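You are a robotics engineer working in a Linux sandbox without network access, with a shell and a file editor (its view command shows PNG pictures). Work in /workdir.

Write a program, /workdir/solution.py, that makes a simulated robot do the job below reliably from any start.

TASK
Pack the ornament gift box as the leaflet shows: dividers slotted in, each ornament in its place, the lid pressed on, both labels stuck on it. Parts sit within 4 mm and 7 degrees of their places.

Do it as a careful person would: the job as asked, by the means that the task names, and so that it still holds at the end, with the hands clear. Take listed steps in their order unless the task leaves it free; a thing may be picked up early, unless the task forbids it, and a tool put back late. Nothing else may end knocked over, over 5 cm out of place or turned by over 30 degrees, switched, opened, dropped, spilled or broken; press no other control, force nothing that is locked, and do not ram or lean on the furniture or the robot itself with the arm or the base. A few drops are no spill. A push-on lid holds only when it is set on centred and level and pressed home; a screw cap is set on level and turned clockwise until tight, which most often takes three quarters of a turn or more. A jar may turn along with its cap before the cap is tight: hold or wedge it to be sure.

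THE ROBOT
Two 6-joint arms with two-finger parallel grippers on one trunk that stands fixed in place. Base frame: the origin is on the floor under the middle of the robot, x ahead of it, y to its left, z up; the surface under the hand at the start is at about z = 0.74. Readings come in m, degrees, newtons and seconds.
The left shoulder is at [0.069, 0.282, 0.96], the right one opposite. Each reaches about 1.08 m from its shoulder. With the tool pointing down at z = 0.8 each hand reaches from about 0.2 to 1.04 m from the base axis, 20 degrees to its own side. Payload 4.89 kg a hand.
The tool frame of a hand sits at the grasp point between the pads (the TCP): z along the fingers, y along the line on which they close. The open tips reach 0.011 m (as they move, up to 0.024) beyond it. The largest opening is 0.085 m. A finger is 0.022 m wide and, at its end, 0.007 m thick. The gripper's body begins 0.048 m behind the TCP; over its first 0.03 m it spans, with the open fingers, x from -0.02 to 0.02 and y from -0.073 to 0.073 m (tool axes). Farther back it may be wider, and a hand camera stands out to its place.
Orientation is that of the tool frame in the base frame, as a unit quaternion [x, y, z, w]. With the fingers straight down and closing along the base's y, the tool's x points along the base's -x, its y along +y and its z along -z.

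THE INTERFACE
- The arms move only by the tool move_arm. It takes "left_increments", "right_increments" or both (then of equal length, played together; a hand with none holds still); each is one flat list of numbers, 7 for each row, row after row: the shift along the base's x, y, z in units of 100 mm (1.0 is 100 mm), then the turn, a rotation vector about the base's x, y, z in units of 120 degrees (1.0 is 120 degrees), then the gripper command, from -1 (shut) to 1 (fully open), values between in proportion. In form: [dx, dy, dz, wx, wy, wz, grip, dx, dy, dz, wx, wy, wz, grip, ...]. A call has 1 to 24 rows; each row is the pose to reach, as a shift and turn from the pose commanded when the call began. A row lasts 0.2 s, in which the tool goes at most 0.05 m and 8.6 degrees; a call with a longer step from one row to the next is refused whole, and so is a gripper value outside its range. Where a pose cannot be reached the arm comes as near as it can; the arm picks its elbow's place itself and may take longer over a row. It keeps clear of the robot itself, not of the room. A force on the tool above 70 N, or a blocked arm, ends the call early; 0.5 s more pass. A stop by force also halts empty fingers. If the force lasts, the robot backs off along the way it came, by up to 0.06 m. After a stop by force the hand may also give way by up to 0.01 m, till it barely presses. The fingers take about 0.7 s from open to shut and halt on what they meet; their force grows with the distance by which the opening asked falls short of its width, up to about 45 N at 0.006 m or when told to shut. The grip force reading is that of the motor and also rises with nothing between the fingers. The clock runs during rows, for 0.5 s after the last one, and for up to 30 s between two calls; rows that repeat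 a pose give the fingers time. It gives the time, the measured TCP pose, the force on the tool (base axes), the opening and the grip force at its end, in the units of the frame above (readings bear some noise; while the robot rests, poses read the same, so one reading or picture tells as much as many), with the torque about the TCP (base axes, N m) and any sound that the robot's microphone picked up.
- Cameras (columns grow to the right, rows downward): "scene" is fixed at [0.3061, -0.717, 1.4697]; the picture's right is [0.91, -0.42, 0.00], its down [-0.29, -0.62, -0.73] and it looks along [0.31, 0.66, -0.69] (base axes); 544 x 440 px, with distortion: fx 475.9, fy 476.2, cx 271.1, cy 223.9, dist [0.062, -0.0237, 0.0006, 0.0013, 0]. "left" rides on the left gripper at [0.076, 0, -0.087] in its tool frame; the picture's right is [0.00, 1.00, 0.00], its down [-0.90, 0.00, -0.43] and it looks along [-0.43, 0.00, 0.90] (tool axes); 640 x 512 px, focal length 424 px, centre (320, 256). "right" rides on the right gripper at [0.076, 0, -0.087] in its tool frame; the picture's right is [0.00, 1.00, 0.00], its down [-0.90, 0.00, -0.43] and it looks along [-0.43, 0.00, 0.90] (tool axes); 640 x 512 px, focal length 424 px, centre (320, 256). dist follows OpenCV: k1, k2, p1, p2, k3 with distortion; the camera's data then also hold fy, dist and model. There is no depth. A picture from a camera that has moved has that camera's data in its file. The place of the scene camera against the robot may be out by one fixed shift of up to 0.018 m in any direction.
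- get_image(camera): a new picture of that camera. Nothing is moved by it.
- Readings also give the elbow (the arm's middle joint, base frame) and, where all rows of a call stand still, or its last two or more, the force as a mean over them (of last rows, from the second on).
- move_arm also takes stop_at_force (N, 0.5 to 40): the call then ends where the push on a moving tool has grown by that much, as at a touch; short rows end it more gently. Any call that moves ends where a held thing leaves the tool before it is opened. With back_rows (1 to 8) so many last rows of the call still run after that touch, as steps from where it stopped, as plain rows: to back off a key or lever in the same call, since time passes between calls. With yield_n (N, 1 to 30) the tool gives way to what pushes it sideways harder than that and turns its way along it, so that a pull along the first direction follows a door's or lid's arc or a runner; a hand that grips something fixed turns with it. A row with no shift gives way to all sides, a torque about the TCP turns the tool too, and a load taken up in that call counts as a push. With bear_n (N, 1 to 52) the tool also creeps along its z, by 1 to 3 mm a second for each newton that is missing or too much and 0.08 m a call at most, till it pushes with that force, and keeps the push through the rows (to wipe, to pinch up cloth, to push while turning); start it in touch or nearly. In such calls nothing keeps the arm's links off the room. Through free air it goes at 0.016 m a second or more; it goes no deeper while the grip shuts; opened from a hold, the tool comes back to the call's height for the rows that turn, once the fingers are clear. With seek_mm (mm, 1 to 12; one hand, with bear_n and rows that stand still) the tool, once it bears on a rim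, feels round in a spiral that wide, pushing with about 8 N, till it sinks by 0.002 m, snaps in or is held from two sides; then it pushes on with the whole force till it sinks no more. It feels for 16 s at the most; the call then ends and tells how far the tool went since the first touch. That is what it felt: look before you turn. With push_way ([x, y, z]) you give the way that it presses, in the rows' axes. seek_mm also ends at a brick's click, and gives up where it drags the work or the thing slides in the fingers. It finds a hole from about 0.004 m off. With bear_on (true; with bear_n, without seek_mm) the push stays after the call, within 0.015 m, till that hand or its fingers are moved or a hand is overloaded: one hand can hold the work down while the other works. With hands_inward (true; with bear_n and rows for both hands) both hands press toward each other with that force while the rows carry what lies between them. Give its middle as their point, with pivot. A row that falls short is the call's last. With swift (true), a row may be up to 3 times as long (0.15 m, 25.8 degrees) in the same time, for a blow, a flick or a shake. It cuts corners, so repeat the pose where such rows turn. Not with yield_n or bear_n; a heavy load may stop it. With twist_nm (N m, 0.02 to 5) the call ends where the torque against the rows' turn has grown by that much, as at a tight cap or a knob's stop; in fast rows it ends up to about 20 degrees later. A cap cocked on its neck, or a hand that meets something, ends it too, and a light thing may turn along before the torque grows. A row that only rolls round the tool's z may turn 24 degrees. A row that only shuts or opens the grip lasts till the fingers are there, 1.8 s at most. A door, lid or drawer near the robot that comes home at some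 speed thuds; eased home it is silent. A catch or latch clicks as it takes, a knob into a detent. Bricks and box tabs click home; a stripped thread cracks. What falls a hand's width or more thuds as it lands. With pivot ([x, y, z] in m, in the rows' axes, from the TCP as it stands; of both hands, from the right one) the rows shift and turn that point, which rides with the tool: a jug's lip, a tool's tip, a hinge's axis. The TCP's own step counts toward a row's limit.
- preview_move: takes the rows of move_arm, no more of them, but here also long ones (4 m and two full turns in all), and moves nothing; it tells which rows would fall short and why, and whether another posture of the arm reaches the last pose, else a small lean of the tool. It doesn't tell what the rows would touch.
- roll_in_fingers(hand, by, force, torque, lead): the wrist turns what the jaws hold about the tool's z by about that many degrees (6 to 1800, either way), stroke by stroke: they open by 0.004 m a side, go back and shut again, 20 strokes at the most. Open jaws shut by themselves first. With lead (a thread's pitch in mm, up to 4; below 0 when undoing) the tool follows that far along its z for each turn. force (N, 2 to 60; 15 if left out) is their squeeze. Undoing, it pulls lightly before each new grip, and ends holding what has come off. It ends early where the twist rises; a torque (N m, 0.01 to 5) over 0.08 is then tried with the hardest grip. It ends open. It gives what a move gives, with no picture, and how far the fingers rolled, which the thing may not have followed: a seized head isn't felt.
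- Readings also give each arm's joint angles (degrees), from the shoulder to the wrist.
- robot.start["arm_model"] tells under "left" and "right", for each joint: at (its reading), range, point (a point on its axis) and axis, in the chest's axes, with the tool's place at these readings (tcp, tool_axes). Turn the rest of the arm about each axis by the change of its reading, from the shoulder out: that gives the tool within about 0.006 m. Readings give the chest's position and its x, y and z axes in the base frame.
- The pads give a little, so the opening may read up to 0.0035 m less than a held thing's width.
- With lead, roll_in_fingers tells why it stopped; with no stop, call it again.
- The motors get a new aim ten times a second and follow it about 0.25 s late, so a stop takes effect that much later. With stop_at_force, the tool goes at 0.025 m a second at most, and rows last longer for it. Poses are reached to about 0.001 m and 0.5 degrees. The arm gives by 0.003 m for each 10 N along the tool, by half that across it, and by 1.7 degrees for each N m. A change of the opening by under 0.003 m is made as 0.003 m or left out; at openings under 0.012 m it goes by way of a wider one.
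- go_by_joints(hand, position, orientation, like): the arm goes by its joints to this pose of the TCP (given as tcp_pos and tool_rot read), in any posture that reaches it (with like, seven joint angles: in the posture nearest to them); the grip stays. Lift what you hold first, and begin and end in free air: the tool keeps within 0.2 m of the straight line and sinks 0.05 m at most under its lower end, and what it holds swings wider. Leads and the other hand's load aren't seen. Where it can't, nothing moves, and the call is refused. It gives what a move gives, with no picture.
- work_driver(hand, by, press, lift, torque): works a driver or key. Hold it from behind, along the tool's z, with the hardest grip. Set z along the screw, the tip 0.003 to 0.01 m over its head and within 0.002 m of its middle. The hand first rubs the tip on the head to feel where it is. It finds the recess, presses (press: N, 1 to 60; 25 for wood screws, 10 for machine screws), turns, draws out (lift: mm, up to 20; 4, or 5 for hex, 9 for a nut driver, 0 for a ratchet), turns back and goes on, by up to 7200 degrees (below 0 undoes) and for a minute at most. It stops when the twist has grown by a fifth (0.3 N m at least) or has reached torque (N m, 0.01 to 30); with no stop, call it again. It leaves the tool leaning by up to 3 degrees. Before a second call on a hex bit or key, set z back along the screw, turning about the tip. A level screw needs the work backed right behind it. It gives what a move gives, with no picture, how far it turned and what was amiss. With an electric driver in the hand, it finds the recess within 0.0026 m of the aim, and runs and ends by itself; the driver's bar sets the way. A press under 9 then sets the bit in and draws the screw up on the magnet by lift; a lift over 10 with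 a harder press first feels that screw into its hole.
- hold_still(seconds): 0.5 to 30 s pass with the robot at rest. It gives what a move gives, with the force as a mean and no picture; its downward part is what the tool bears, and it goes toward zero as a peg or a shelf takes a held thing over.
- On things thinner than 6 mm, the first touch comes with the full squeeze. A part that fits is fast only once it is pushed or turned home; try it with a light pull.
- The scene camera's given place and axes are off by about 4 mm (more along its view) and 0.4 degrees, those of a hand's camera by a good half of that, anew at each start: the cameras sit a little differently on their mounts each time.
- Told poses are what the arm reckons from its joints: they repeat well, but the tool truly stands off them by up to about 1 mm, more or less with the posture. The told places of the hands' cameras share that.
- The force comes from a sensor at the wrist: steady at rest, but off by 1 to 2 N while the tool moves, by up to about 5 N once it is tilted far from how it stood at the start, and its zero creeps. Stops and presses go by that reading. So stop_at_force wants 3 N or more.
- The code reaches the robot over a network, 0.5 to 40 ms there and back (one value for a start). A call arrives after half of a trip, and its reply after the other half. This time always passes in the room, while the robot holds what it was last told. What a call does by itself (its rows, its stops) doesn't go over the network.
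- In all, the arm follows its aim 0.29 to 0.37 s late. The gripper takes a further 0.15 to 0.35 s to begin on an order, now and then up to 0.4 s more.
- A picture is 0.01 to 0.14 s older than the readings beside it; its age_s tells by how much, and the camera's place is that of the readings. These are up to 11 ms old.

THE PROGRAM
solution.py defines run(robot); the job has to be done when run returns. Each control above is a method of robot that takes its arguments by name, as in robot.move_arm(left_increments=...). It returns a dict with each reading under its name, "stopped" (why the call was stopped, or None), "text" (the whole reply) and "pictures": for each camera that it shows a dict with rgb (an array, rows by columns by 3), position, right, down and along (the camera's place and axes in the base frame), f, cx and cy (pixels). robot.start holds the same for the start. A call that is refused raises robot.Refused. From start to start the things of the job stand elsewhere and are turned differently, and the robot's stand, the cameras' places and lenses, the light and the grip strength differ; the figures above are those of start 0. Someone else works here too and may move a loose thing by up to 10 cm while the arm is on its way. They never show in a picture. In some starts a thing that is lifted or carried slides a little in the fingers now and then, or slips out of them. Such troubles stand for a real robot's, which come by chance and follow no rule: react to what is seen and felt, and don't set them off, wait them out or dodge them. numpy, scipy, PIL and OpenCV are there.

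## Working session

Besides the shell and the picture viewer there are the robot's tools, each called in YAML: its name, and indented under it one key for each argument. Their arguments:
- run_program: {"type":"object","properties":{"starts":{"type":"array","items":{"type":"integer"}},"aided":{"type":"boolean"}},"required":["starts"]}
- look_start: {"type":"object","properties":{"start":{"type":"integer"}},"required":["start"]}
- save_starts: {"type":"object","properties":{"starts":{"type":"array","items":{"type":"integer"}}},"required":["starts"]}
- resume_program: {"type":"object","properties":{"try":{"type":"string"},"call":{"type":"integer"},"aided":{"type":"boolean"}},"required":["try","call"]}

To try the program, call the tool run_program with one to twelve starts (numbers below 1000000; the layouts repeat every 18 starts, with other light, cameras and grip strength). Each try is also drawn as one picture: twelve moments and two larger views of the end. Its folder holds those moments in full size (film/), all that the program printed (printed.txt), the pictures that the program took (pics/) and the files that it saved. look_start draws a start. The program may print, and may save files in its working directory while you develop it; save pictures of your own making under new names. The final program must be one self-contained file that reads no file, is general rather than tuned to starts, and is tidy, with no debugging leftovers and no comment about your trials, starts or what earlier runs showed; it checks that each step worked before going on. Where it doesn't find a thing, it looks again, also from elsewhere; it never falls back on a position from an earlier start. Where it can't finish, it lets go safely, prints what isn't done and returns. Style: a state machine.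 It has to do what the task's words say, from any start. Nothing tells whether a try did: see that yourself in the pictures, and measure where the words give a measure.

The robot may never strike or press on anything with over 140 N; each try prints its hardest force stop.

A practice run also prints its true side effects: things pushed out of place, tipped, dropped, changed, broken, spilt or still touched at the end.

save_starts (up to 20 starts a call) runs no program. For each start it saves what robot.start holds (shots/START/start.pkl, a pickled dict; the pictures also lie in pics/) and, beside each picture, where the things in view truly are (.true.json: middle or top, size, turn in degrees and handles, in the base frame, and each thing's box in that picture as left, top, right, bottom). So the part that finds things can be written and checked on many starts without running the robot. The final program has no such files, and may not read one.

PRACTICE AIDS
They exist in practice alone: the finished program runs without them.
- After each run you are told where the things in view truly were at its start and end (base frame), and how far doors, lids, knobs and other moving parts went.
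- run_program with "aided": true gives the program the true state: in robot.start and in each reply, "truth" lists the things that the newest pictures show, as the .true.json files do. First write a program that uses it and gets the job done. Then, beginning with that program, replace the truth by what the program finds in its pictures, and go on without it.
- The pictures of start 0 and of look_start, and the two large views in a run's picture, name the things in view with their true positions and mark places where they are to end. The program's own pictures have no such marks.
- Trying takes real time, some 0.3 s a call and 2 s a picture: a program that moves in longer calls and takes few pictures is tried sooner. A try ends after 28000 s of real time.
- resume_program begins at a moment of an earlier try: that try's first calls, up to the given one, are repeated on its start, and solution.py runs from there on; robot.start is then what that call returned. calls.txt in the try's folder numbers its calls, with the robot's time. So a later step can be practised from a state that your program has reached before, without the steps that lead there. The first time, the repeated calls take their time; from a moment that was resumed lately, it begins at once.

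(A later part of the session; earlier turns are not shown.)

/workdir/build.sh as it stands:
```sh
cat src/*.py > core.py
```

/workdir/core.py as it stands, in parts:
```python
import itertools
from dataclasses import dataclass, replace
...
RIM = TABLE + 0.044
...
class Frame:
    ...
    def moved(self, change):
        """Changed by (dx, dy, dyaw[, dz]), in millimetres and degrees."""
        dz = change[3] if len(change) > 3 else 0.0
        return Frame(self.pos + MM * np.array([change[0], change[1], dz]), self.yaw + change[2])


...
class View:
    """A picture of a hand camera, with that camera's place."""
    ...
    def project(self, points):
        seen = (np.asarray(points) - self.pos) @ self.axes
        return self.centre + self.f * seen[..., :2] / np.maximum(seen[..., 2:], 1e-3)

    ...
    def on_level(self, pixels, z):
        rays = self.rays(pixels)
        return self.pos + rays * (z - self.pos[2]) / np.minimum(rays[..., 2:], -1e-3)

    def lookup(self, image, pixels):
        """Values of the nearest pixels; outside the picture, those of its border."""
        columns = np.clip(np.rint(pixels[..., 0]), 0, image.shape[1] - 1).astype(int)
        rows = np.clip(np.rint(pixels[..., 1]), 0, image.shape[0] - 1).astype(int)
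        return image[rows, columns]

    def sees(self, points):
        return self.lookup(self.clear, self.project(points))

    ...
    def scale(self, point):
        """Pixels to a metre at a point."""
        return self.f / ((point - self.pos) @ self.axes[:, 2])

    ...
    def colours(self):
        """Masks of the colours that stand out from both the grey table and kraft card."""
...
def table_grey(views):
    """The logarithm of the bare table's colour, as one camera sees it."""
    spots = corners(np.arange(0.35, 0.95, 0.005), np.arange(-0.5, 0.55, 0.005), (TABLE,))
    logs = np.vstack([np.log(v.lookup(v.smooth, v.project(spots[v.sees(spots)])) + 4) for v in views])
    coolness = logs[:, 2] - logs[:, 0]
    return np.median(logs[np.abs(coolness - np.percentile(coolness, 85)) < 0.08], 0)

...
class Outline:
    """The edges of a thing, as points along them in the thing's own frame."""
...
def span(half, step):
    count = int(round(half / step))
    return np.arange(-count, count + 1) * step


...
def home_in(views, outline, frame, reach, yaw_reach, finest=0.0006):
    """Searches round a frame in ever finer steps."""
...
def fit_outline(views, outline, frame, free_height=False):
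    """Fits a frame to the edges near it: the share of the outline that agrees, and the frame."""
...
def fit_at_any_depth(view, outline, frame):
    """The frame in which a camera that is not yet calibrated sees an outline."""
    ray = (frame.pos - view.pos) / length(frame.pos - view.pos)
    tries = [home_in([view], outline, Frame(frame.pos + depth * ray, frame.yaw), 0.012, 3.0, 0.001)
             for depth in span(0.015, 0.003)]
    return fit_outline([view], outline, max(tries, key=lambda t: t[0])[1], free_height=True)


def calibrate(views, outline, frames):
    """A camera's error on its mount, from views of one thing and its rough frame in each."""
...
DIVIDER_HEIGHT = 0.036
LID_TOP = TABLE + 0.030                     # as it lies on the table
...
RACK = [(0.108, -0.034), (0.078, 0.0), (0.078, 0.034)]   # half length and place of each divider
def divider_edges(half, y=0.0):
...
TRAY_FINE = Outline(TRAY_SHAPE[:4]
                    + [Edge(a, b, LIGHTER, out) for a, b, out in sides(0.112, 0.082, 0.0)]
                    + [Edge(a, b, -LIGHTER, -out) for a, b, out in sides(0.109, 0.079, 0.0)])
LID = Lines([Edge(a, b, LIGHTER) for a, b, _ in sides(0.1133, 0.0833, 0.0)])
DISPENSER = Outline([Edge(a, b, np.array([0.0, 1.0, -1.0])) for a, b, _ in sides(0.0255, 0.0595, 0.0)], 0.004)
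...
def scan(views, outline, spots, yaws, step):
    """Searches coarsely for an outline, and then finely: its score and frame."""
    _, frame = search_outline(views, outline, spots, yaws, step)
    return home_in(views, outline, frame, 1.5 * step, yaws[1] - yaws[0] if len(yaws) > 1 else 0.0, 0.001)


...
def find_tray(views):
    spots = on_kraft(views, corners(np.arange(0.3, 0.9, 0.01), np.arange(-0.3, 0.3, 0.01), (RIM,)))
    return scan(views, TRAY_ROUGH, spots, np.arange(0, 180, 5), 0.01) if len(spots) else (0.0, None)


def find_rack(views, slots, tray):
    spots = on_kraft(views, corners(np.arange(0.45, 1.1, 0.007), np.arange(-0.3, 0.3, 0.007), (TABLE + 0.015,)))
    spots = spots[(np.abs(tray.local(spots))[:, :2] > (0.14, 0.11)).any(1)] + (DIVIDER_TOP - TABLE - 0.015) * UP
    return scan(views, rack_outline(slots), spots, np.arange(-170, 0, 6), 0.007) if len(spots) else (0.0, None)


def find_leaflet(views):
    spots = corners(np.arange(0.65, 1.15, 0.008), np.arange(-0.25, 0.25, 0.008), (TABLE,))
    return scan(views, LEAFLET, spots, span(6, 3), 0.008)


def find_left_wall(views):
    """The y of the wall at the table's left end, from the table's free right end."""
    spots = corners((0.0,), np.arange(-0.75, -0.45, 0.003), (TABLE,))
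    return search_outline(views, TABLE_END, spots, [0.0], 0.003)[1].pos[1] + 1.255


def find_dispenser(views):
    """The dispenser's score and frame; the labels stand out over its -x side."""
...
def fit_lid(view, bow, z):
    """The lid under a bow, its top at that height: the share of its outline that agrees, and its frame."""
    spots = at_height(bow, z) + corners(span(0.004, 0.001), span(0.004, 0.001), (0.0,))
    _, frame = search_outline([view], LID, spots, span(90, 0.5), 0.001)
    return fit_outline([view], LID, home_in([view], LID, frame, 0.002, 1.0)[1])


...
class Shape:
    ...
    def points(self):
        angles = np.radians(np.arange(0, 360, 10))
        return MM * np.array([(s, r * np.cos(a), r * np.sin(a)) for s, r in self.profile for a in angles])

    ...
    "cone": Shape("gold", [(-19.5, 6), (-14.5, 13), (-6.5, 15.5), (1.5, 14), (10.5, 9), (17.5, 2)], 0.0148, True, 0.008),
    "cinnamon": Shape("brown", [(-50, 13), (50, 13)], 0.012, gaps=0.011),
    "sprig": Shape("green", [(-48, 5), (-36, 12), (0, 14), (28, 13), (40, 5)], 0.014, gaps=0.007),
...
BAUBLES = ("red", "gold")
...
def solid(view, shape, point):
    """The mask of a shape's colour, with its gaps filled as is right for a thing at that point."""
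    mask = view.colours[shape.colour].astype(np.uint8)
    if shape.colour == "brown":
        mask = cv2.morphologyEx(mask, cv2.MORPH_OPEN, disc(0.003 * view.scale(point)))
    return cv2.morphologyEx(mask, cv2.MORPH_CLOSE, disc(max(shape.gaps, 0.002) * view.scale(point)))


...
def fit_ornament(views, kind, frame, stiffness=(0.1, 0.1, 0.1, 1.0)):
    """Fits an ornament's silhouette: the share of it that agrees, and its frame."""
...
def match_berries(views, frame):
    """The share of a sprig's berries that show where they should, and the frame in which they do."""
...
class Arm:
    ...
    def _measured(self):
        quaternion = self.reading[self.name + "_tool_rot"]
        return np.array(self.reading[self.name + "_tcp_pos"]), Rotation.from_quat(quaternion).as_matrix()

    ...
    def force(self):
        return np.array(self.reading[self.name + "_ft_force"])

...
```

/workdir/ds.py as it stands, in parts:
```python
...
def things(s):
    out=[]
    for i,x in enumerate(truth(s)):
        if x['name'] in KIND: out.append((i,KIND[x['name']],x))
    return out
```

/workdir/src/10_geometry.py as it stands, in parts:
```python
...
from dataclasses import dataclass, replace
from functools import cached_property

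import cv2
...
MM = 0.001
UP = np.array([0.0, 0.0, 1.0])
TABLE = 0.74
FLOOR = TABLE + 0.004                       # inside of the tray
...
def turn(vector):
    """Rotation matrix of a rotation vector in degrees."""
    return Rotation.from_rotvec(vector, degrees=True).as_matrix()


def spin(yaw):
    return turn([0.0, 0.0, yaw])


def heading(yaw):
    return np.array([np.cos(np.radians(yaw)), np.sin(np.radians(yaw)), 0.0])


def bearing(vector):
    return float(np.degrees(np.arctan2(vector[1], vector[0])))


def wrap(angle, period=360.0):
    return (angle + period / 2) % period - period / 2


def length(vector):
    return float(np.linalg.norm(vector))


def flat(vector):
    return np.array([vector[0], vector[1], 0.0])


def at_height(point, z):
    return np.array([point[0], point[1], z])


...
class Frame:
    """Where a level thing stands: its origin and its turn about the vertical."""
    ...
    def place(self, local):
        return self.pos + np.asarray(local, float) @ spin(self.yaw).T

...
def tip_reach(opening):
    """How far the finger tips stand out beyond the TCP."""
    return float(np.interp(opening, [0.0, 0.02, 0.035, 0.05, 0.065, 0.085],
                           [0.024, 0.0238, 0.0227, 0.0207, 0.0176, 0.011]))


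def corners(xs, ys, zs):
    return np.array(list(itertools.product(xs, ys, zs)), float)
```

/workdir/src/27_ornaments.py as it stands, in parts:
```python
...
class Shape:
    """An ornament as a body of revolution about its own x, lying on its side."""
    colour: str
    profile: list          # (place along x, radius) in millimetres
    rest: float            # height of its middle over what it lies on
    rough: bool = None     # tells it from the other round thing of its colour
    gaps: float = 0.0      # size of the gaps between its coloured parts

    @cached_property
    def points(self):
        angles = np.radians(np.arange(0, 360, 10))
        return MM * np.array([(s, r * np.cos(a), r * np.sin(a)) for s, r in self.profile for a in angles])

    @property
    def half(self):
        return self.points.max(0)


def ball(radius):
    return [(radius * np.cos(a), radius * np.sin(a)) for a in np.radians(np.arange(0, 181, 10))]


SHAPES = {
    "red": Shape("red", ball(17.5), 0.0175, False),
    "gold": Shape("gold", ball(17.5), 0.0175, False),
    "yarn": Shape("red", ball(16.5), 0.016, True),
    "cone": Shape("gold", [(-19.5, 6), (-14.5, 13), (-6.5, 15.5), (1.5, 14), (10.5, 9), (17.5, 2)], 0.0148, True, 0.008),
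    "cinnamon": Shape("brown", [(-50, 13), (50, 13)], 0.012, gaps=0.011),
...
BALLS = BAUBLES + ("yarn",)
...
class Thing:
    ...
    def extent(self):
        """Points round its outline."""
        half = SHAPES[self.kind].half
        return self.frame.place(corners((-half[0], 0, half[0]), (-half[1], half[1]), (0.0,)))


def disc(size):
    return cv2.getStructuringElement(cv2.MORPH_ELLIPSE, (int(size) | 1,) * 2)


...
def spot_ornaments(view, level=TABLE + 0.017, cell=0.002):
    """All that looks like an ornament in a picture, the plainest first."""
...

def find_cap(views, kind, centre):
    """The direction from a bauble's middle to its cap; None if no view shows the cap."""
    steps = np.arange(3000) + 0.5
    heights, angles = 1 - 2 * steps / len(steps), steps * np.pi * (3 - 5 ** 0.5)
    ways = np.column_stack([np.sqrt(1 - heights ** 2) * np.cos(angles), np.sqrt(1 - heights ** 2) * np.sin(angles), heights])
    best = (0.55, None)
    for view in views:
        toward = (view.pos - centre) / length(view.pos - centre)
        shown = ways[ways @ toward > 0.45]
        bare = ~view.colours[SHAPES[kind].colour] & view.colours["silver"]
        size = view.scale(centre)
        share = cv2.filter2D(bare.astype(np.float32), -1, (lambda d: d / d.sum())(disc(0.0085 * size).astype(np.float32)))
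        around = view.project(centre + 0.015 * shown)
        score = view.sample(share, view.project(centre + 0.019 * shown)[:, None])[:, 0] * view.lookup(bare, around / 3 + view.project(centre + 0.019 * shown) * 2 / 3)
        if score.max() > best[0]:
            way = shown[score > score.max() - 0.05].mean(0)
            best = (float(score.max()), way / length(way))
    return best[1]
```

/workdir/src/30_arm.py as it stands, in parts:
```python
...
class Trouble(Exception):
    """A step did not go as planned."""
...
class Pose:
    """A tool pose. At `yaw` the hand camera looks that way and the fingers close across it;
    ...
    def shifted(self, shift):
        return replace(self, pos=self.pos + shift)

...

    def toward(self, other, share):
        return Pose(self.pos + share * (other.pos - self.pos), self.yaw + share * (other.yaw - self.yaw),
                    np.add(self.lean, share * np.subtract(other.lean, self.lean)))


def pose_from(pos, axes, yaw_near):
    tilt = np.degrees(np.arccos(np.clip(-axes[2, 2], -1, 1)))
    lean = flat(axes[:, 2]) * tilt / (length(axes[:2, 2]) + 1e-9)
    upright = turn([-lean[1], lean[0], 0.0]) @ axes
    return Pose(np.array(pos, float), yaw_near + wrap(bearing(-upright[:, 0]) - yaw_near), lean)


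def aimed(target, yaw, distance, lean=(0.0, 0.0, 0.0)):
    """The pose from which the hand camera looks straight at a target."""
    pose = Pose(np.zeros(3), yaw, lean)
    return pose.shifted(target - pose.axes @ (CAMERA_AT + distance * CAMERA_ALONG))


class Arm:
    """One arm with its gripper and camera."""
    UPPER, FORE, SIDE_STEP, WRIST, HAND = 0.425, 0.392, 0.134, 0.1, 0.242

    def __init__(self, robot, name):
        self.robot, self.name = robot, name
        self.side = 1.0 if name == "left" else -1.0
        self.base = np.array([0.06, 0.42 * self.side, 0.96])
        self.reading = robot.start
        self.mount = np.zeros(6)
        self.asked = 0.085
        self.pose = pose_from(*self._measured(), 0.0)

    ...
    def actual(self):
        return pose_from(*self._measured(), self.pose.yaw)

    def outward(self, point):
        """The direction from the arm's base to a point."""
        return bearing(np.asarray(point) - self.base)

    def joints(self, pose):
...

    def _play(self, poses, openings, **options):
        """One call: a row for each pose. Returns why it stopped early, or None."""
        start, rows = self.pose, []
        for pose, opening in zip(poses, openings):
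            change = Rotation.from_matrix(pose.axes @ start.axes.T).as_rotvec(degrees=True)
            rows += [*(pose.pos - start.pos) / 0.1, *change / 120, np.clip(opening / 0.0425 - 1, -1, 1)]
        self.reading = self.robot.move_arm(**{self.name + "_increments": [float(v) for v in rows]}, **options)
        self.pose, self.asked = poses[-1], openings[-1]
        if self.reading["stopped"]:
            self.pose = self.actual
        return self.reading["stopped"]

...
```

View /workdir/tmp/a.png

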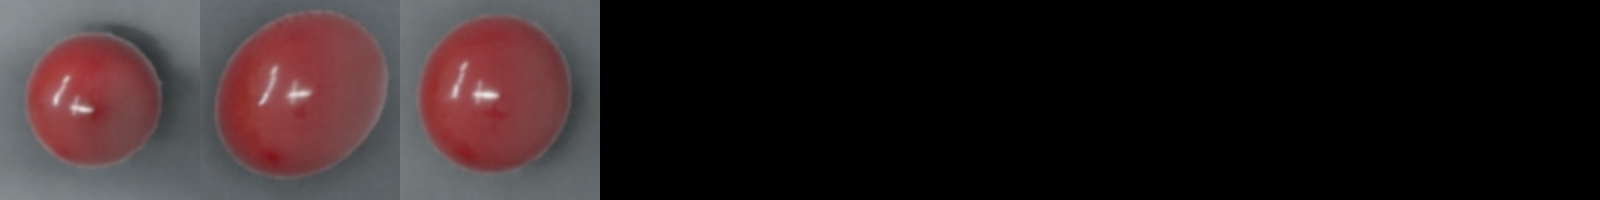

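```bash
cd /workdir && python - <<'E'
p='src/27_ornaments.py'; s=open(p).read()
s=s[:s.index('def find_cap')]+'''def find_cap(views, kind, centre):
    """The direction from a bauble's middle to its cap; None if no view shows the cap."""
    heights = np.linspace(-1, 1, 3000)
    angles = np.arange(len(heights)) * np.pi * (3 - 5 ** 0.5)
    ways = np.column_stack([np.sqrt(1 - heights ** 2) * wave(angles) for wave in (np.cos, np.sin)] + [heights])
    best = (0.55, None)
    for view in views:
        shown = ways[ways @ (view.pos - centre) > 0.45 * length(view.pos - centre)]
        bare = view.colours["silver"] & ~view.colours[SHAPES[kind].colour]
        spot = disc(0.0085 * view.scale(centre)).astype(np.float32)
        shares = cv2.filter2D(bare.astype(np.float32), -1, spot / spot.sum())
        score = view.lookup(shares, view.project(centre + 0.019 * shown))
        score *= view.lookup(bare, view.project(centre + 0.0175 * shown))
        if score.max() > best[0]:
            way = shown[score > score.max() - 0.05].mean(0)
            best = (float(score.max()), way / length(way))
    return best[1]
'''
open(p,'w').write(s)

p='src/10_geometry.py'; s=open(p).read()
s=s.replace("from functools import cached_property\n","from enum import Enum\nfrom functools import cached_property, lru_cache\n")
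open(p,'w').write(s)

p='src/30_arm.py'; s=open(p).read()
s=s.replace('''    def toward(self, other, share):''','''    def backed(self, distance):
        return self.shifted(-distance * self.axes[:, 2])

    def toward(self, other, share):''')
s=s.replace('''    @property
    def axes(self):
        return turn([self.lean''','''    @cached_property
    def axes(self):
        return turn([self.lean''')
s=s.replace('''class Arm:
''','''def tips_at(point, yaw, lean=(0.0, 0.0, 0.0), opening=0.0):
    """The pose that has the middle between the finger tips at a point."""
    return Pose(np.array(point, float), yaw, lean).backed(tip_reach(opening))


def steps_between(start, end, step, angle):
    """Poses from after `start` to `end`, no farther apart than that step and angle."""
    change = np.degrees(Rotation.from_matrix(end.axes @ start.axes.T).magnitude())
    count = int(max(length(end.pos - start.pos) / step, max(change, abs(end.yaw - start.yaw)) / angle)) + 1
    return [start.toward(end, (k + 1) / count) for k in range(count)]


@lru_cache(maxsize=None)
def hand_spheres(opening):
    """The hand as rows of x, y, z and radius in tool axes, a safety margin included."""
    tip, half = tip_reach(opening), opening / 2
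    section = [(0, 0), (6.5, 0), (6.5, 6), (13, 8), (13, 16), (0, 12), (13, 26), (13, 36), (24, 44)]
    finger = [(x, half + y * MM, tip - z * MM, 0.002) for x in span(0.011, 0.0055) for y, z in section]
    knuckle = [(x, y, z, 0.012) for x in (-0.011, 0.011) for y, z in (
        (half + 0.02, -0.026), (0.038 + 0.3 * opening, -0.045), (0.053 + 0.13 * opening, -0.064), (0.015, -0.055))]
    side = np.array(finger + knuckle)
    return np.vstack([side, side * [1, -1, 1, 1], (0, 0, -0.1, 0.048), (0, 0, -0.14, 0.048), (0, 0, -0.19, 0.05),
                      (0.082, 0, -0.1, 0.034), (0.05, 0, -0.12, 0.03), (-0.035, 0, -0.098, 0.032)])


class Arm:
''')
s=s.replace('''        self.asked = 0.085
''','''        self.grey = None
        self.asked = 0.085
        self.load = None        # while it carries something: spheres round that, in tool axes
        self.park = Pose(np.array([0.4, 0.35 if name == "left" else -0.46, 1.08]), 0.0)
''')
s=s.replace('''    def outward(self, point):
        """The direction from the arm's base to a point."""
        return bearing(np.asarray(point) - self.base)
''','''    @property
    def holds(self):
        """Whether something keeps the fingers apart."""
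        return self.opening > self.asked + 0.0009

    def outward(self, point):
        """The direction from the arm's base to a point."""
        return bearing(np.asarray(point) - self.base)

    def unwound(self, pose):
        """The same pose, its yaw counted as the wrist has to turn to it."""
        return replace(pose, yaw=self.outward(pose.pos) + wrap(pose.yaw - self.outward(pose.pos)))
''')
a=s.index('    def _play'); 
s=s[:a]+'''    def spheres(self, pose, opening):
        """Forearm, hand and load at a pose, as rows of centre and radius; None if out of range."""
        joints = self.joints(pose)
        if joints is None:
            return None
        elbow, forearm_end, wrist, hand_root = joints
        links = np.vstack([np.linspace(elbow, forearm_end, 5), wrist, hand_root])
        hand = hand_spheres(round(opening, 3))
        hand = hand if self.load is None else np.vstack([hand, self.load])
        return np.vstack([np.c_[links, np.full(len(links), 0.07)],
                          np.c_[pose.pos + hand[:, :3] @ pose.axes.T, hand[:, 3]]])

    def _rows(self, poses, opening):
        rows = []
        for pose in poses:
            change = Rotation.from_matrix(pose.axes @ self.pose.axes.T).as_rotvec(degrees=True)
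            rows += [*(pose.pos - self.pose.pos) / 0.1, *change / 120, np.clip(opening / 0.0425 - 1, -1, 1)]
        return {self.name + "_increments": [float(value) for value in rows]}

    def _play(self, poses, opening, **options):
        """One call with a row for each pose. Returns why it stopped early, or None."""
        self.reading = self.robot.move_arm(**self._rows(poses, opening), **options)
        self.pose, self.asked = poses[-1], opening
        if self.reading["stopped"]:
            self.pose = self.actual
        return self.reading["stopped"]

    def reaches(self, *poses):
        """Whether the robot says that it can go through these poses."""
        path = [self.pose, *poses]
        rows = [row for a, b in zip(path, path[1:]) for row in steps_between(a, b, 0.4, 60)]
        try:
            return "every row is in reach" in self.robot.preview_move(**self._rows(rows, self.asked))["text"]
        except self.robot.Refused:
            return False

    def follow(self, *poses, step=0.045, opening=None, rest=1, **options):
        """Goes through the poses in straight lines. Returns why it stopped early, or None."""
        path = [self.pose, *poses]
        rows = [row for a, b in zip(path, path[1:]) for row in steps_between(a, b, step, 7.5)] + path[-1:] * rest
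        while rows:
            part, rows = rows[:22], rows[22:]
            stopped = self._play(part, self.asked if opening is None else opening, **options)
            if stopped and "left the tool" in stopped and (self.load is None or self.holds):
                nearest = min(range(len(part)), key=lambda k: length(part[k].pos - self.pose.pos)
                              + 0.002 * abs(part[k].yaw - self.pose.yaw))
                rows = steps_between(self.pose, part[nearest], step, 7.5) + part[nearest + 1:] + rows
            elif stopped:
                return stopped
        return None

    def go(self, *poses, **options):
        """As `follow`, where nothing should be in the way."""
        stopped = self.follow(*poses, **options)
        if stopped:
            raise Trouble(f"the {self.name} arm {stopped.split(';')[0]}")
        if length(self.actual.pos - self.pose.pos) > 0.006:
            self.pose = self.actual
            raise Trouble(f"the {self.name} arm fell short")

    def touch(self, pose, force, step=0.004):
        """Goes slowly to a pose; True if it met something with that force on the way."""
        stopped = self.follow(pose, step=step, rest=0, stop_at_force=force)
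        if stopped and "force" not in stopped:
            raise Trouble(f"the {self.name} arm {stopped.split(';')[0]}")
        return bool(stopped)

    def grip(self, opening):
        """Sets the fingers; opening them ends the carrying of a load."""
        if opening > self.asked:
            self.load = None
        self._play([self.pose] * 2, opening)

    def look(self):
        picture = self.robot.get_image(camera=self.name)["pictures"][self.name]
        return View(picture, self.opening, self.mount, self.grey)


@dataclass
class Hold:
    """How a thing sits in the fingers: the tool's pose in the thing's own frame."""
    tool: Pose

    @staticmethod
    def of(frame, pose):
        return Hold(Pose(frame.local(pose.pos), pose.yaw - frame.yaw, np.asarray(pose.lean) @ spin(frame.yaw)))

    def pose(self, arm, frame, tilt=0.0):
        """The tool's pose with the thing at a frame, its +x end lowered by `tilt` degrees."""
        axes = spin(frame.yaw) @ turn([0.0, tilt, 0.0])
        return arm.unwound(pose_from(frame.pos + axes @ self.tool.pos, axes @ self.tool.axes, 0.0))

    def frame(self, pose):
        """Where the thing is, with the tool at a pose."""
        yaw = pose.yaw - self.tool.yaw
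        return Frame(pose.pos - spin(yaw) @ self.tool.pos, yaw)

    def load(self, points, radius):
        """Spheres round these points of the thing, in tool axes."""
        return np.c_[(np.asarray(points) - self.tool.pos) @ self.tool.axes, np.full(len(points), radius)]
'''
open(p,'w').write(s)
E
cat > src/40_bench.py <<'E'


# ------------------------------------------------------------------ the workplace

CRUISE = 0.88
OPEN = 0.085
WORLD = Frame(np.zeros(3), 0.0)


def block(frame, middle, half, rounding=0.0, rise=0.0):
    """An obstacle: a box with rounded edges, its +x end raised by `rise` degrees."""
    return np.r_[frame.place(middle), (spin(frame.yaw) @ turn([0.0, -rise, 0.0])).ravel(), half, rounding]


def clearance(blocks, spheres):
    """The least gap between some blocks and some spheres."""
    if spheres is None:
        return -np.inf
    local = (spheres[:, :3] - blocks[:, None, :3]) @ blocks[:, 3:12].reshape(-1, 3, 3)
    beyond = np.abs(local) - blocks[:, None, 12:15]
    distance = np.linalg.norm(np.maximum(beyond, 0), axis=-1) + np.minimum(beyond.max(-1), 0)
    return float((distance - blocks[:, 15:] - spheres[:, 3]).min())


class Bench:
    """The two arms and all that is known of the table."""
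    SURVEY = [("right", 0.55, -0.36), ("left", 0.48, 0.3), ("left", 0.86, 0.3),
              ("right", 0.88, -0.36), ("right", 0.82, -0.03), ("right", 0.48, -0.03)]

    def __init__(self, robot):
        self.arms = {name: Arm(robot, name) for name in ("left", "right")}
        self.arm = self.arms["right"]       # the one at work
        self.tray = self.rack = self.leaflet = self.dispenser = self.lid = self.left_wall = None
        self.racked = list(RACK)
        self.things = []                    # ornaments that are not packed
        self.packed = []                    # places in the tray that are filled
        self.views = []                     # of the last survey
        self.surveys = 0

    def other(self, arm):
        return self.arms["right" if arm.name == "left" else "left"]

    # ---- obstacles

    def leaflet_block(self):
        return block(self.leaflet, LEAFLET_RISE / 2 + (0.05, 0, -0.031), (0.157, 0.212, 0.06), rise=58.3)

    def room(self, arm, other_at=None):
        """The tall obstacles for an arm; the other arm is parked unless its pose is given."""
        other = self.other(arm)
        spheres = other.spheres(other_at or other.park, 0.0)
        return np.array([block(WORLD, (0.0, 0, 0.4), (0.15, 0.6, 0.41)), self.leaflet_block(),
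                         block(WORLD, (0.6, self.left_wall + 0.5, 1), (1, 0.5, 1)),
                         block(self.leaflet, (0.7, 0, 0), (0.5, 1, 1))]
                        + [block(WORLD, s[:3], (0, 0, 0), s[3]) for s in spheres if s[3] > 0.01])

    def clutter(self, but=None, level=TABLE):
        """The table, taken to be at that level, and the low things on it."""
        blocks = [block(WORLD, (0.6, 0, level - 0.101), (1, 1, 0.1)),
                  block(self.dispenser, (-0.012, 0, -0.02), (0.04, 0.06, 0.02)),
                  block(self.rack, (0, 0, -0.035), (0.053, 0.044, 0.007)),
                  block(self.tray, (0, 0, -0.042), (0.112, 0.082, 0.001))]
        blocks += [block(self.rack, (0, slot[1], -0.018), (slot[0], 0.0015, 0.018))
                   for slot in self.racked if slot is not but]
        blocks += [block(self.tray, (x, 0, -0.022), (0.0015, 0.082, 0.022)) for x in (-0.1105, -0.0573, 0.0573, 0.1105)]
        blocks += [block(self.tray, (0, y, -0.022), (0.112, 0.0015, 0.022)) for y in (-0.0805, 0.0, 0.0805)]
        if self.lid and self.lid is not but:
            blocks += [block(self.lid, (0, 0, -0.015), (0.114, 0.084, 0.015)), block(self.lid, (0, 0, 0), (0, 0, 0), 0.024)]
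        for thing in self.things + [Thing(kind, self.in_tray(place)) for kind, place in self.packed]:
            half = SHAPES[thing.kind].half
            if thing is not but:
                blocks.append(block(thing.frame, (0, 0, 0), (max(half[0] - 0.75 * half[1], 0) * (thing.kind not in BALLS), 0, 0), half[1]))
        return np.array(blocks)

    def in_tray(self, place):
        """The frame at (x, y, height over the tray's floor, yaw) of the tray."""
        return Frame(at_height(self.tray.place((place[0], place[1], 0.0)), FLOOR + place[2]), self.tray.yaw + place[3])

    # ---- moving

    def route(self, arm, goal, blocks, start=None):
        """Poses that take an arm clear over the table to a goal; None if there are none."""
        start = start or arm.pose

        def gap(pose):
            return clearance(blocks, arm.spheres(pose, arm.asked))

        def is_free(a, b):
            return all(gap(pose) >= least for pose in steps_between(a, b, 0.025, 15))

        def ways_up(pose):
            raised = [pose.at_height(max(pose.pos[2], z)).shifted(-pull * heading(arm.outward(pose.pos)))
                      for z, pull in ((CRUISE, 0), (CRUISE, 0.03), (CRUISE, 0.07), (0.95, 0), (0.95, 0.1), (1.03, 0.18))]
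            return (top for top in raised if is_free(pose, top))

        least = min(0.0, gap(goal), max(gap(start), -0.05)) - MM
        if least == -np.inf:
            return None
        for via in ([], [arm.park.at_height(0.98).shifted((0.1, -0.1 * arm.side, 0))]):
            for first in ways_up(start):
                for last in ways_up(goal):
                    path = [first, *via, last]
                    if all(is_free(a, b) for a, b in zip(path, path[1:])):
                        return path + [goal]
        return None

    def travel(self, arm, goal, other_at=None, **options):
        """Takes an arm to a pose, after parking the other one unless that stays at `other_at`."""
        other = self.other(arm)
        if other_at is None and length(other.pose.pos - other.park.pos) > 0.01:
            self.travel(other, other.park, arm.pose)
        self.arm = arm
        path = self.route(arm, goal, np.vstack([self.room(arm, other_at), self.clutter()]))
        if path is None:
            raise Trouble(f"the {arm.name} arm has no free way")
        arm.go(*path, **options)

    def is_free(self, arm, poses, opening, blocks):
        return all(clearance(blocks, arm.spheres(pose, opening)) >= 0 for pose in poses)

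    def nearer_first(self, point):
        return sorted(self.arms.values(), key=lambda arm: length(arm.base - point) - 0.1 * (arm is self.arm))

    # ---- looking

    def viewpoints(self, arm, point, distance, slant=0.0, yaws=None):
        """Free poses from which an arm sees a point; first those that look down at it with that slant."""
        blocks = np.vstack([self.room(arm), self.clutter()])
        yaws = arm.outward(point) + span(150, 30) if yaws is None else yaws
        choices = [(abs(25 + pitch - slant) + 0.06 * abs(yaw - arm.pose.yaw), yaw, pitch)
                   for yaw in yaws for pitch in (-22, -10, 0, 12, 25, 38)]
        for _, yaw, pitch in sorted(choices):
            pose = arm.unwound(aimed(point, yaw, distance, pitch * heading(yaw)))
            if self.is_free(arm, [pose], OPEN, blocks):
                yield pose

    def look_at(self, point, distance=0.22, arm=None, **options):
        """A close picture of a point, taken with an empty hand."""
        for arm in [arm] if arm else self.nearer_first(point):
            for pose in self.viewpoints(arm, point, distance, **options):
                if self.route(arm, pose, self.room(arm)):
                    self.travel(arm, pose, opening=OPEN, rest=2)
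                    return arm.look()
        raise Trouble("no arm can look there")

    def survey(self):
        """Pictures of the whole table from high up, each time from somewhat other places."""
        shift = 0.05 * heading(140 * self.surveys) * (self.surveys > 0)
        views = {name: [] for name in self.arms}
        for arm in self.arms.values():
            arm.go(arm.pose.at_height(max(arm.pose.pos[2], 1.08)), opening=0.0 if self.surveys % 2 else OPEN)
        for (name, x, y), (next_name, *_) in zip(self.SURVEY, self.SURVEY[1:] + self.SURVEY[1:2]):
            arm = self.arms[name]
            arm.go(aimed(np.array([x, y, TABLE]) + shift * (1, 0.4, 0), 0.0, 0.48, (-20.0, 0.0, 0.0)), rest=2)
            views[name].append(arm.look())
            if name != next_name:
                arm.go(arm.park)
        for name, arm in self.arms.items():
            arm.grey = table_grey(views[name]) if arm.grey is None else arm.grey
            for view in views[name]:
                view.grey = arm.grey
        self.views = views["right"] + views["left"]
        self.surveys += 1

    def is_ornament(self, thing, view):
        """Not if it is printed on the leaflet, off the table, the lid's bow or already packed."""
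        pos = thing.frame.pos
        sight = np.c_[np.linspace(view.pos, pos, 40), np.zeros(40)]
        taken = [self.in_tray(place).pos for _, place in self.packed]
        taken += [view.on_level(view.project(self.lid.pos + 0.012 * UP), pos[2])] if self.lid else []
        return (clearance(self.leaflet_block()[None], sight) > 0 and pos[1] < self.left_wall
                and -0.62 < self.leaflet.local(pos)[0] < 0.2 and all(length(flat(pos - p)) > 0.02 for p in taken))

    def note(self, view):
        """Brings the list of ornaments up to date with a picture."""
        spotted = [thing for thing in spot_ornaments(view) if self.is_ornament(thing, view)]

        def same(a, b):
            reach = SHAPES[a.kind].half[0] * (0.8 if max(a.blur, b.blur) > 1 else 0.3) + 0.012
            return SHAPES[a.kind].colour == SHAPES[b.kind].colour and length(flat(a.frame.pos - b.frame.pos)) < reach

        for old in list(self.things):
            new = next((thing for thing in spotted if same(old, thing)), None)
            if new and new.blur > old.blur + 0.1:
                spotted.remove(new)
            elif new or (view.sees(old.extent()).all() and length(view.pos - old.frame.pos) < old.blur + 0.1):
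                self.things.remove(old)
        self.things += spotted

    def track_tray(self, view):
        """Measures the tray anew in a picture; False if it is not where it was."""
        _, frame = home_in([view], TRAY_FINE, self.tray, 0.005, 2.0)
        share, frame = fit_outline([view], TRAY_FINE, frame)
        if share > 0.4:
            self.tray = frame
        return share > 0.4

    def refind_tray(self, arm):
        """Looks for the tray round its last place, with whatever the hand holds."""
        views = []
        for pose in itertools.islice(self.viewpoints(arm, self.tray.pos, 0.36, slant=15), 0, 8, 4):
            self.travel(arm, pose, rest=2)
            views.append(arm.look())
        spots = self.tray.pos + corners(span(0.14, 0.01), span(0.14, 0.01), (0.0,))
        score, frame = scan(views, TRAY_ROUGH, spots, self.tray.yaw + span(85, 5), 0.01)
        if score < 0.3:
            raise Trouble("the tray is not to be seen")
        self.tray = fit_outline(views, TRAY_FINE, home_in(views, TRAY_FINE, frame, 0.004, 2.0)[1])[1]

    def free_spots(self):
        """Bare places on the table where a thing can be put down for a while."""
        spots = corners(np.arange(max(0.34, self.leaflet.pos[0] - 0.52), 0.85, 0.03), np.arange(-0.4, 0.4, 0.03), (TABLE,))
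        around = corners(span(0.045, 0.015), span(0.045, 0.015), (0.0,))
        blocks = np.vstack([self.clutter()[1:], self.leaflet_block()])
        bare = []
        for spot in spots:
            kraft = [v.lookup(v.colours["kraft"], v.project(spot + around)).mean()
                     for v in self.views if v.sees(spot + around).all()]
            gap = clearance(blocks, np.r_[spot + 0.015 * UP, 0.0][None])
            if kraft and min(kraft) < 0.03 and gap > 0.065:
                bare.append((length(spot - self.tray.pos) - 4 * min(gap, 0.1), tuple(spot)))
        return [np.array(spot) for _, spot in sorted(bare)]
E
```

```text
(no output)
```

```bash
cd /workdir && cat > src/50_steps.py <<'E'


# ------------------------------------------------------------------ the steps of the job

class State(Enum):
    FIND = "find"           # measure the part from close by
    SEARCH = "search"       # look over the whole table again
    PICK = "pick"
    SET_ASIDE = "set_aside"  # put it down where it can be taken in a better way
    PLACE = "place"
    CHECK = "check"
    CORRECT = "correct"
    RECOVER = "recover"
    DONE = "done"


@dataclass
class Move:
    """How a part is to be taken and held; with `aside`, it goes there instead of to its place."""
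    arm: Arm
    pick: Pose
    opening: float
    hold: Hold
    aside: Frame = None
    turn: float = 0.0       # of a part that fits both ways round


class Step:
    """One step of the leaflet. Each state is a method that returns the next state."""
    vital = True            # the later steps make no sense without it

    def __init__(self, bench, name):
        self.bench, self.name = bench, name
        self.move = None

    def search(self):
        self.bench.survey()
        for view in self.bench.views:
            self.bench.note(view)
        return State.FIND

    def recover(self):
        arm = self.bench.arm
        if arm.pose.pos[2] < CRUISE - 0.03:
            arm.follow(arm.pose.backed(0.05), step=0.015)
        if arm.load is not None and arm.holds:
            return State.PLACE
        arm.load = None
        return State.CHECK

    def let_go(self):
        """Puts down whatever is still held, on a bare part of the table."""
        arm = self.bench.arm
        if arm.load is not None and arm.holds:
            for spot in self.bench.free_spots():
                above = arm.unwound(replace(arm.pose, pos=at_height(spot, CRUISE)))
                if self.bench.route(arm, above, self.bench.room(arm)):
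                    self.bench.travel(arm, above)
                    arm.touch(above.at_height(TABLE + 0.026), 4)
                    arm.grip(arm.opening + 0.01)
                    arm.go(above)
                    return

    def grasp_gap(self, arm, pick, opening, width, blocks):
        """How freely a hand can come down to a pick and close there."""
        return min(clearance(blocks, arm.spheres(pose, fingers)) for pose, fingers in (
            (pick, opening), (pick, width), (pick.backed(0.02), opening), (pick.backed(0.05), OPEN)))

    def can_go(self, arm, *goals):
        """Whether an arm can go to these poses one after the other."""
        path = [arm.pose]
        for goal in goals:
            way = self.bench.route(arm, goal, self.bench.room(arm), path[-1])
            if way is None:
                return False
            path += way
        return True

    def hover(self):
        """Takes the open hand to just over the pick, and a picture from there."""
        self.bench.travel(self.move.arm, self.move.pick.backed(0.05), opening=OPEN, rest=2)
        return self.move.arm.look()

    def take(self, squeeze, widths, points, radius):
        """Comes down from `hover`, grips and lifts. The part has spheres of that radius round its points."""
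        arm, pick = self.move.arm, self.move.pick
        arm.grip(self.move.opening)
        arm.go(pick.backed(0.035), rest=0)
        if arm.touch(pick, 6) and length(arm.pose.pos - pick.pos) > 0.003:
            raise Trouble("the fingers met something on the way down")
        arm.grip(squeeze)
        if not (arm.holds and widths[0] < arm.opening < widths[1]):
            found = arm.opening
            arm.grip(self.move.opening)
            raise Trouble(f"the fingers closed to {found / MM:.1f} mm")
        arm.load = self.move.hold.load(points, radius)
        arm.go(pick.backed(0.06), step=0.012, rest=0)

    def show_tray(self, pose, **options):
        """Carries the part to a pose over the tray and measures the tray from there."""
        arm = self.move.arm
        self.bench.travel(arm, pose, rest=2, **options)
        if not arm.holds:
            raise Trouble("it has slipped out of the fingers")
        view = arm.look()
        if not self.bench.track_tray(view):
            self.bench.refind_tray(arm)
            raise Trouble("the tray was not where it had been")
        return view

    def feel_top(self, arm, point, yaw, force):
        """Presses on a point with shut fingers: how much higher than expected it was found."""
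        pose = arm.unwound(tips_at(point, yaw))
        self.bench.travel(arm, pose.raised(0.025), opening=0.0, rest=3)
        met = arm.touch(pose.raised(-0.009), force)
        height = arm.actual.pos[2] - pose.pos[2] if met else -np.inf
        arm.go(pose.raised(0.025), rest=0)
        return height


class Survey(Step):
    """Finds what stands on the table, and each hand camera's error on its mount."""

    def __init__(self, bench):
        super().__init__(bench, "looking over the table")
        self.views = []

    def find(self):
        bench = self.bench
        bench.survey()
        self.views += bench.views
        tray_score, bench.tray = find_tray(self.views)
        leaflet_score, bench.leaflet = find_leaflet(self.views)
        dispenser_score, bench.dispenser = find_dispenser(self.views)
        if tray_score < 0.3 or leaflet_score < 0.15 or dispenser_score < 0.15:
            return State.FIND
        rack_score, bench.rack = find_rack(self.views, RACK, bench.tray)
        bench.left_wall = find_left_wall(self.views)
        for view in bench.views:
            bench.note(view)
        return State.CHECK if rack_score > 0.15 else State.FIND

    def check(self):
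        bench = self.bench
        for arm in bench.arms.values():
            views = []
            for side, height in ((-80, 0.19), (-80, 0.06), (80, 0.06), (80, 0.19)):
                yaw = arm.outward(bench.tray.pos) + side
                bench.travel(arm, Pose(bench.tray.pos + height * UP - 0.03 * heading(yaw), yaw), opening=OPEN, rest=2)
                views.append(arm.look())
            frames = [fit_at_any_depth(view, TRAY_FINE, bench.tray)[1] for view in views]
            mount, frame, error = calibrate(views, TRAY_FINE, frames)
            if error > 0.5:
                bench.refind_tray(arm)
                return State.CHECK
            arm.mount, bench.tray = mount, frame
        Lid(bench).measure()
        return State.DONE

    def recover(self):
        return State.FIND


class Divider(Step):
    """Takes a divider from the rack and slots it into the tray."""

    def __init__(self, bench, name, slot, x):
        super().__init__(bench, name)
        self.slot, self.half = slot, slot[0]
        self.place_in_tray = (x, 0.0, DIVIDER_HEIGHT, 90.0 if x else 0.0)
        self.outline = Outline(divider_edges(self.half), 0.004)
        self.frame = None

    def measure(self, view, near, reach):
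        _, frame = home_in([view], self.outline, near, reach, 3.0)
        share, frame = fit_outline([view], self.outline, frame)
        return frame if share > 0.45 else None

    def find(self):
        bench = self.bench
        expected = Frame(bench.rack.place((0.0, self.slot[1], 0.0)), bench.rack.yaw)
        view = bench.look_at(expected.pos, 0.26, slant=15)
        bench.note(view)
        self.frame = self.measure(view, expected, 0.012)
        if self.frame is None:
            return State.SEARCH
        bench.rack = Frame(self.frame.place((0.0, -self.slot[1], 0.0)), self.frame.yaw)
        return State.PICK

    def search(self):
        super().search()
        score, frame = find_rack(self.bench.views, self.bench.racked, self.bench.tray)
        if score > 0.15:
            self.bench.rack = frame
        return State.FIND

    def plan(self):
        bench = self.bench
        goal = bench.in_tray(self.place_in_tray)
        offsets = (0.022, -0.022, 0.045, -0.045) if self.place_in_tray[0] else (0.0, 0.03, -0.03)
        clutter = bench.clutter(but=self.slot)
        for lean in (0, 15, -15, 30, -30, 42, -42, 52, -52):
            for arm in bench.nearer_first(self.frame.pos):
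                room, moves = bench.room(arm), []
                for offset, twist, turned in itertools.product(offsets, (0, 180), (0, 180)):
                    hold = Hold(tips_at((offset, 0.0, -0.018 + abs(lean) * 0.00012), twist, (lean, 0.0, 0.0)))
                    pick, put = hold.pose(arm, self.frame), hold.pose(arm, goal.moved((0, 0, turned)))
                    if (self.grasp_gap(arm, pick, 0.018, 0.0, np.vstack([room, clutter])) >= 0
                            and bench.is_free(arm, [pick.backed(0.06), put, put.raised(0.06)], 0.0, room)
                            and abs(offset - 0.05 * np.tan(np.radians(lean))) < self.half + 0.01):
                        cost = abs(pick.yaw - arm.outward(pick.pos)) + abs(put.yaw - arm.outward(put.pos))
                        moves.append((cost + 3000 * abs(offset), len(moves), Move(arm, pick, 0.018, hold, turn=turned), put))
                for _, _, move, put in sorted(moves):
                    if self.can_go(arm, move.pick.backed(0.05), put.raised(0.06)):
                        return move
        raise Trouble("no arm can take it")

    def pick(self):
        self.move = move = self.plan()
        frame = self.measure(self.hover(), self.frame, 0.004)
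        if frame is None:
            return State.FIND
        move.pick = move.hold.pose(move.arm, frame)
        self.take(0.0, (0.0005, 0.006), corners(span(self.half, self.half / 4), (0,), (-0.018,)), 0.022)
        return State.PLACE

    def place(self):
        bench, move, arm = self.bench, self.move, self.move.arm

        def pose(along, bottom, tilt=0.0):
            goal = bench.in_tray(self.place_in_tray).moved((0, 0, move.turn))
            return move.hold.pose(arm, Frame(at_height(goal.place((along, 0, 0)), bottom + DIVIDER_HEIGHT), goal.yaw), tilt)

        self.show_tray(pose(0.0, RIM + 0.03))
        tilt = np.degrees(0.006 / self.half)
        arm.go(pose(-0.005, RIM + 0.014, tilt), step=0.02)
        if arm.touch(pose(-0.005, RIM + 0.002, tilt), 5):
            raise Trouble("its lower end did not go into the tray")
        arm.go(pose(0.0022, RIM + 0.002, tilt), step=0.003)
        if arm.touch(pose(0.0022, RIM - 0.004), 6) or arm.touch(pose(0.0012, RIM - 0.008), 6):
            raise Trouble("it caught on the way in")
        arm.touch(pose(0.0012, FLOOR - 0.003), 10)
        if arm.actual.pos[2] > pose(0.0, FLOOR + 0.004).pos[2]:
            raise Trouble("it did not go all the way down")
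        arm.grip(0.012)
        arm.go(arm.pose.backed(0.04), step=0.015, rest=0)
        return State.CHECK

    def check(self):
        bench = self.bench
        if not bench.track_tray(bench.look_at(bench.tray.pos, 0.26, bench.arm, slant=15)):
            bench.refind_tray(bench.arm)
        goal, arm = bench.in_tray(self.place_in_tray), bench.arm
        yaw = arm.outward(goal.pos) + wrap(goal.yaw - arm.outward(goal.pos), 180)
        heights = [self.feel_top(arm, goal.place((x, 0.0, 0.0)), yaw, 6) for x in (-0.035, 0.035)]
        if min(heights) < -0.004:
            return State.FIND
        if max(heights) > 0.003:
            return State.CHECK
        bench.racked.remove(self.slot)
        return State.DONE
E
cat > src/55_ornament.py <<'E'


@dataclass
class Way:
    """How one kind of ornament is handled, in millimetres. The cells leave no room for the fingers
    round its place, so it is set down beside it and pushed, or let go from a little higher."""
    width: float            # between the pads
    squeeze: float          # the opening asked for
    release: float
    depth: float            # of the finger tips beyond its middle
    along: tuple            # places along it where it can be gripped
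    down_y: float           # where it is set down
    drop: float = 0.0
    push: tuple = ()        # the y at which the pushing face starts and ends


WAYS = {
    "cone": Way(29.6, 26.6, 32, 5, (-4,), 32, push=(49.5, 39.3)),
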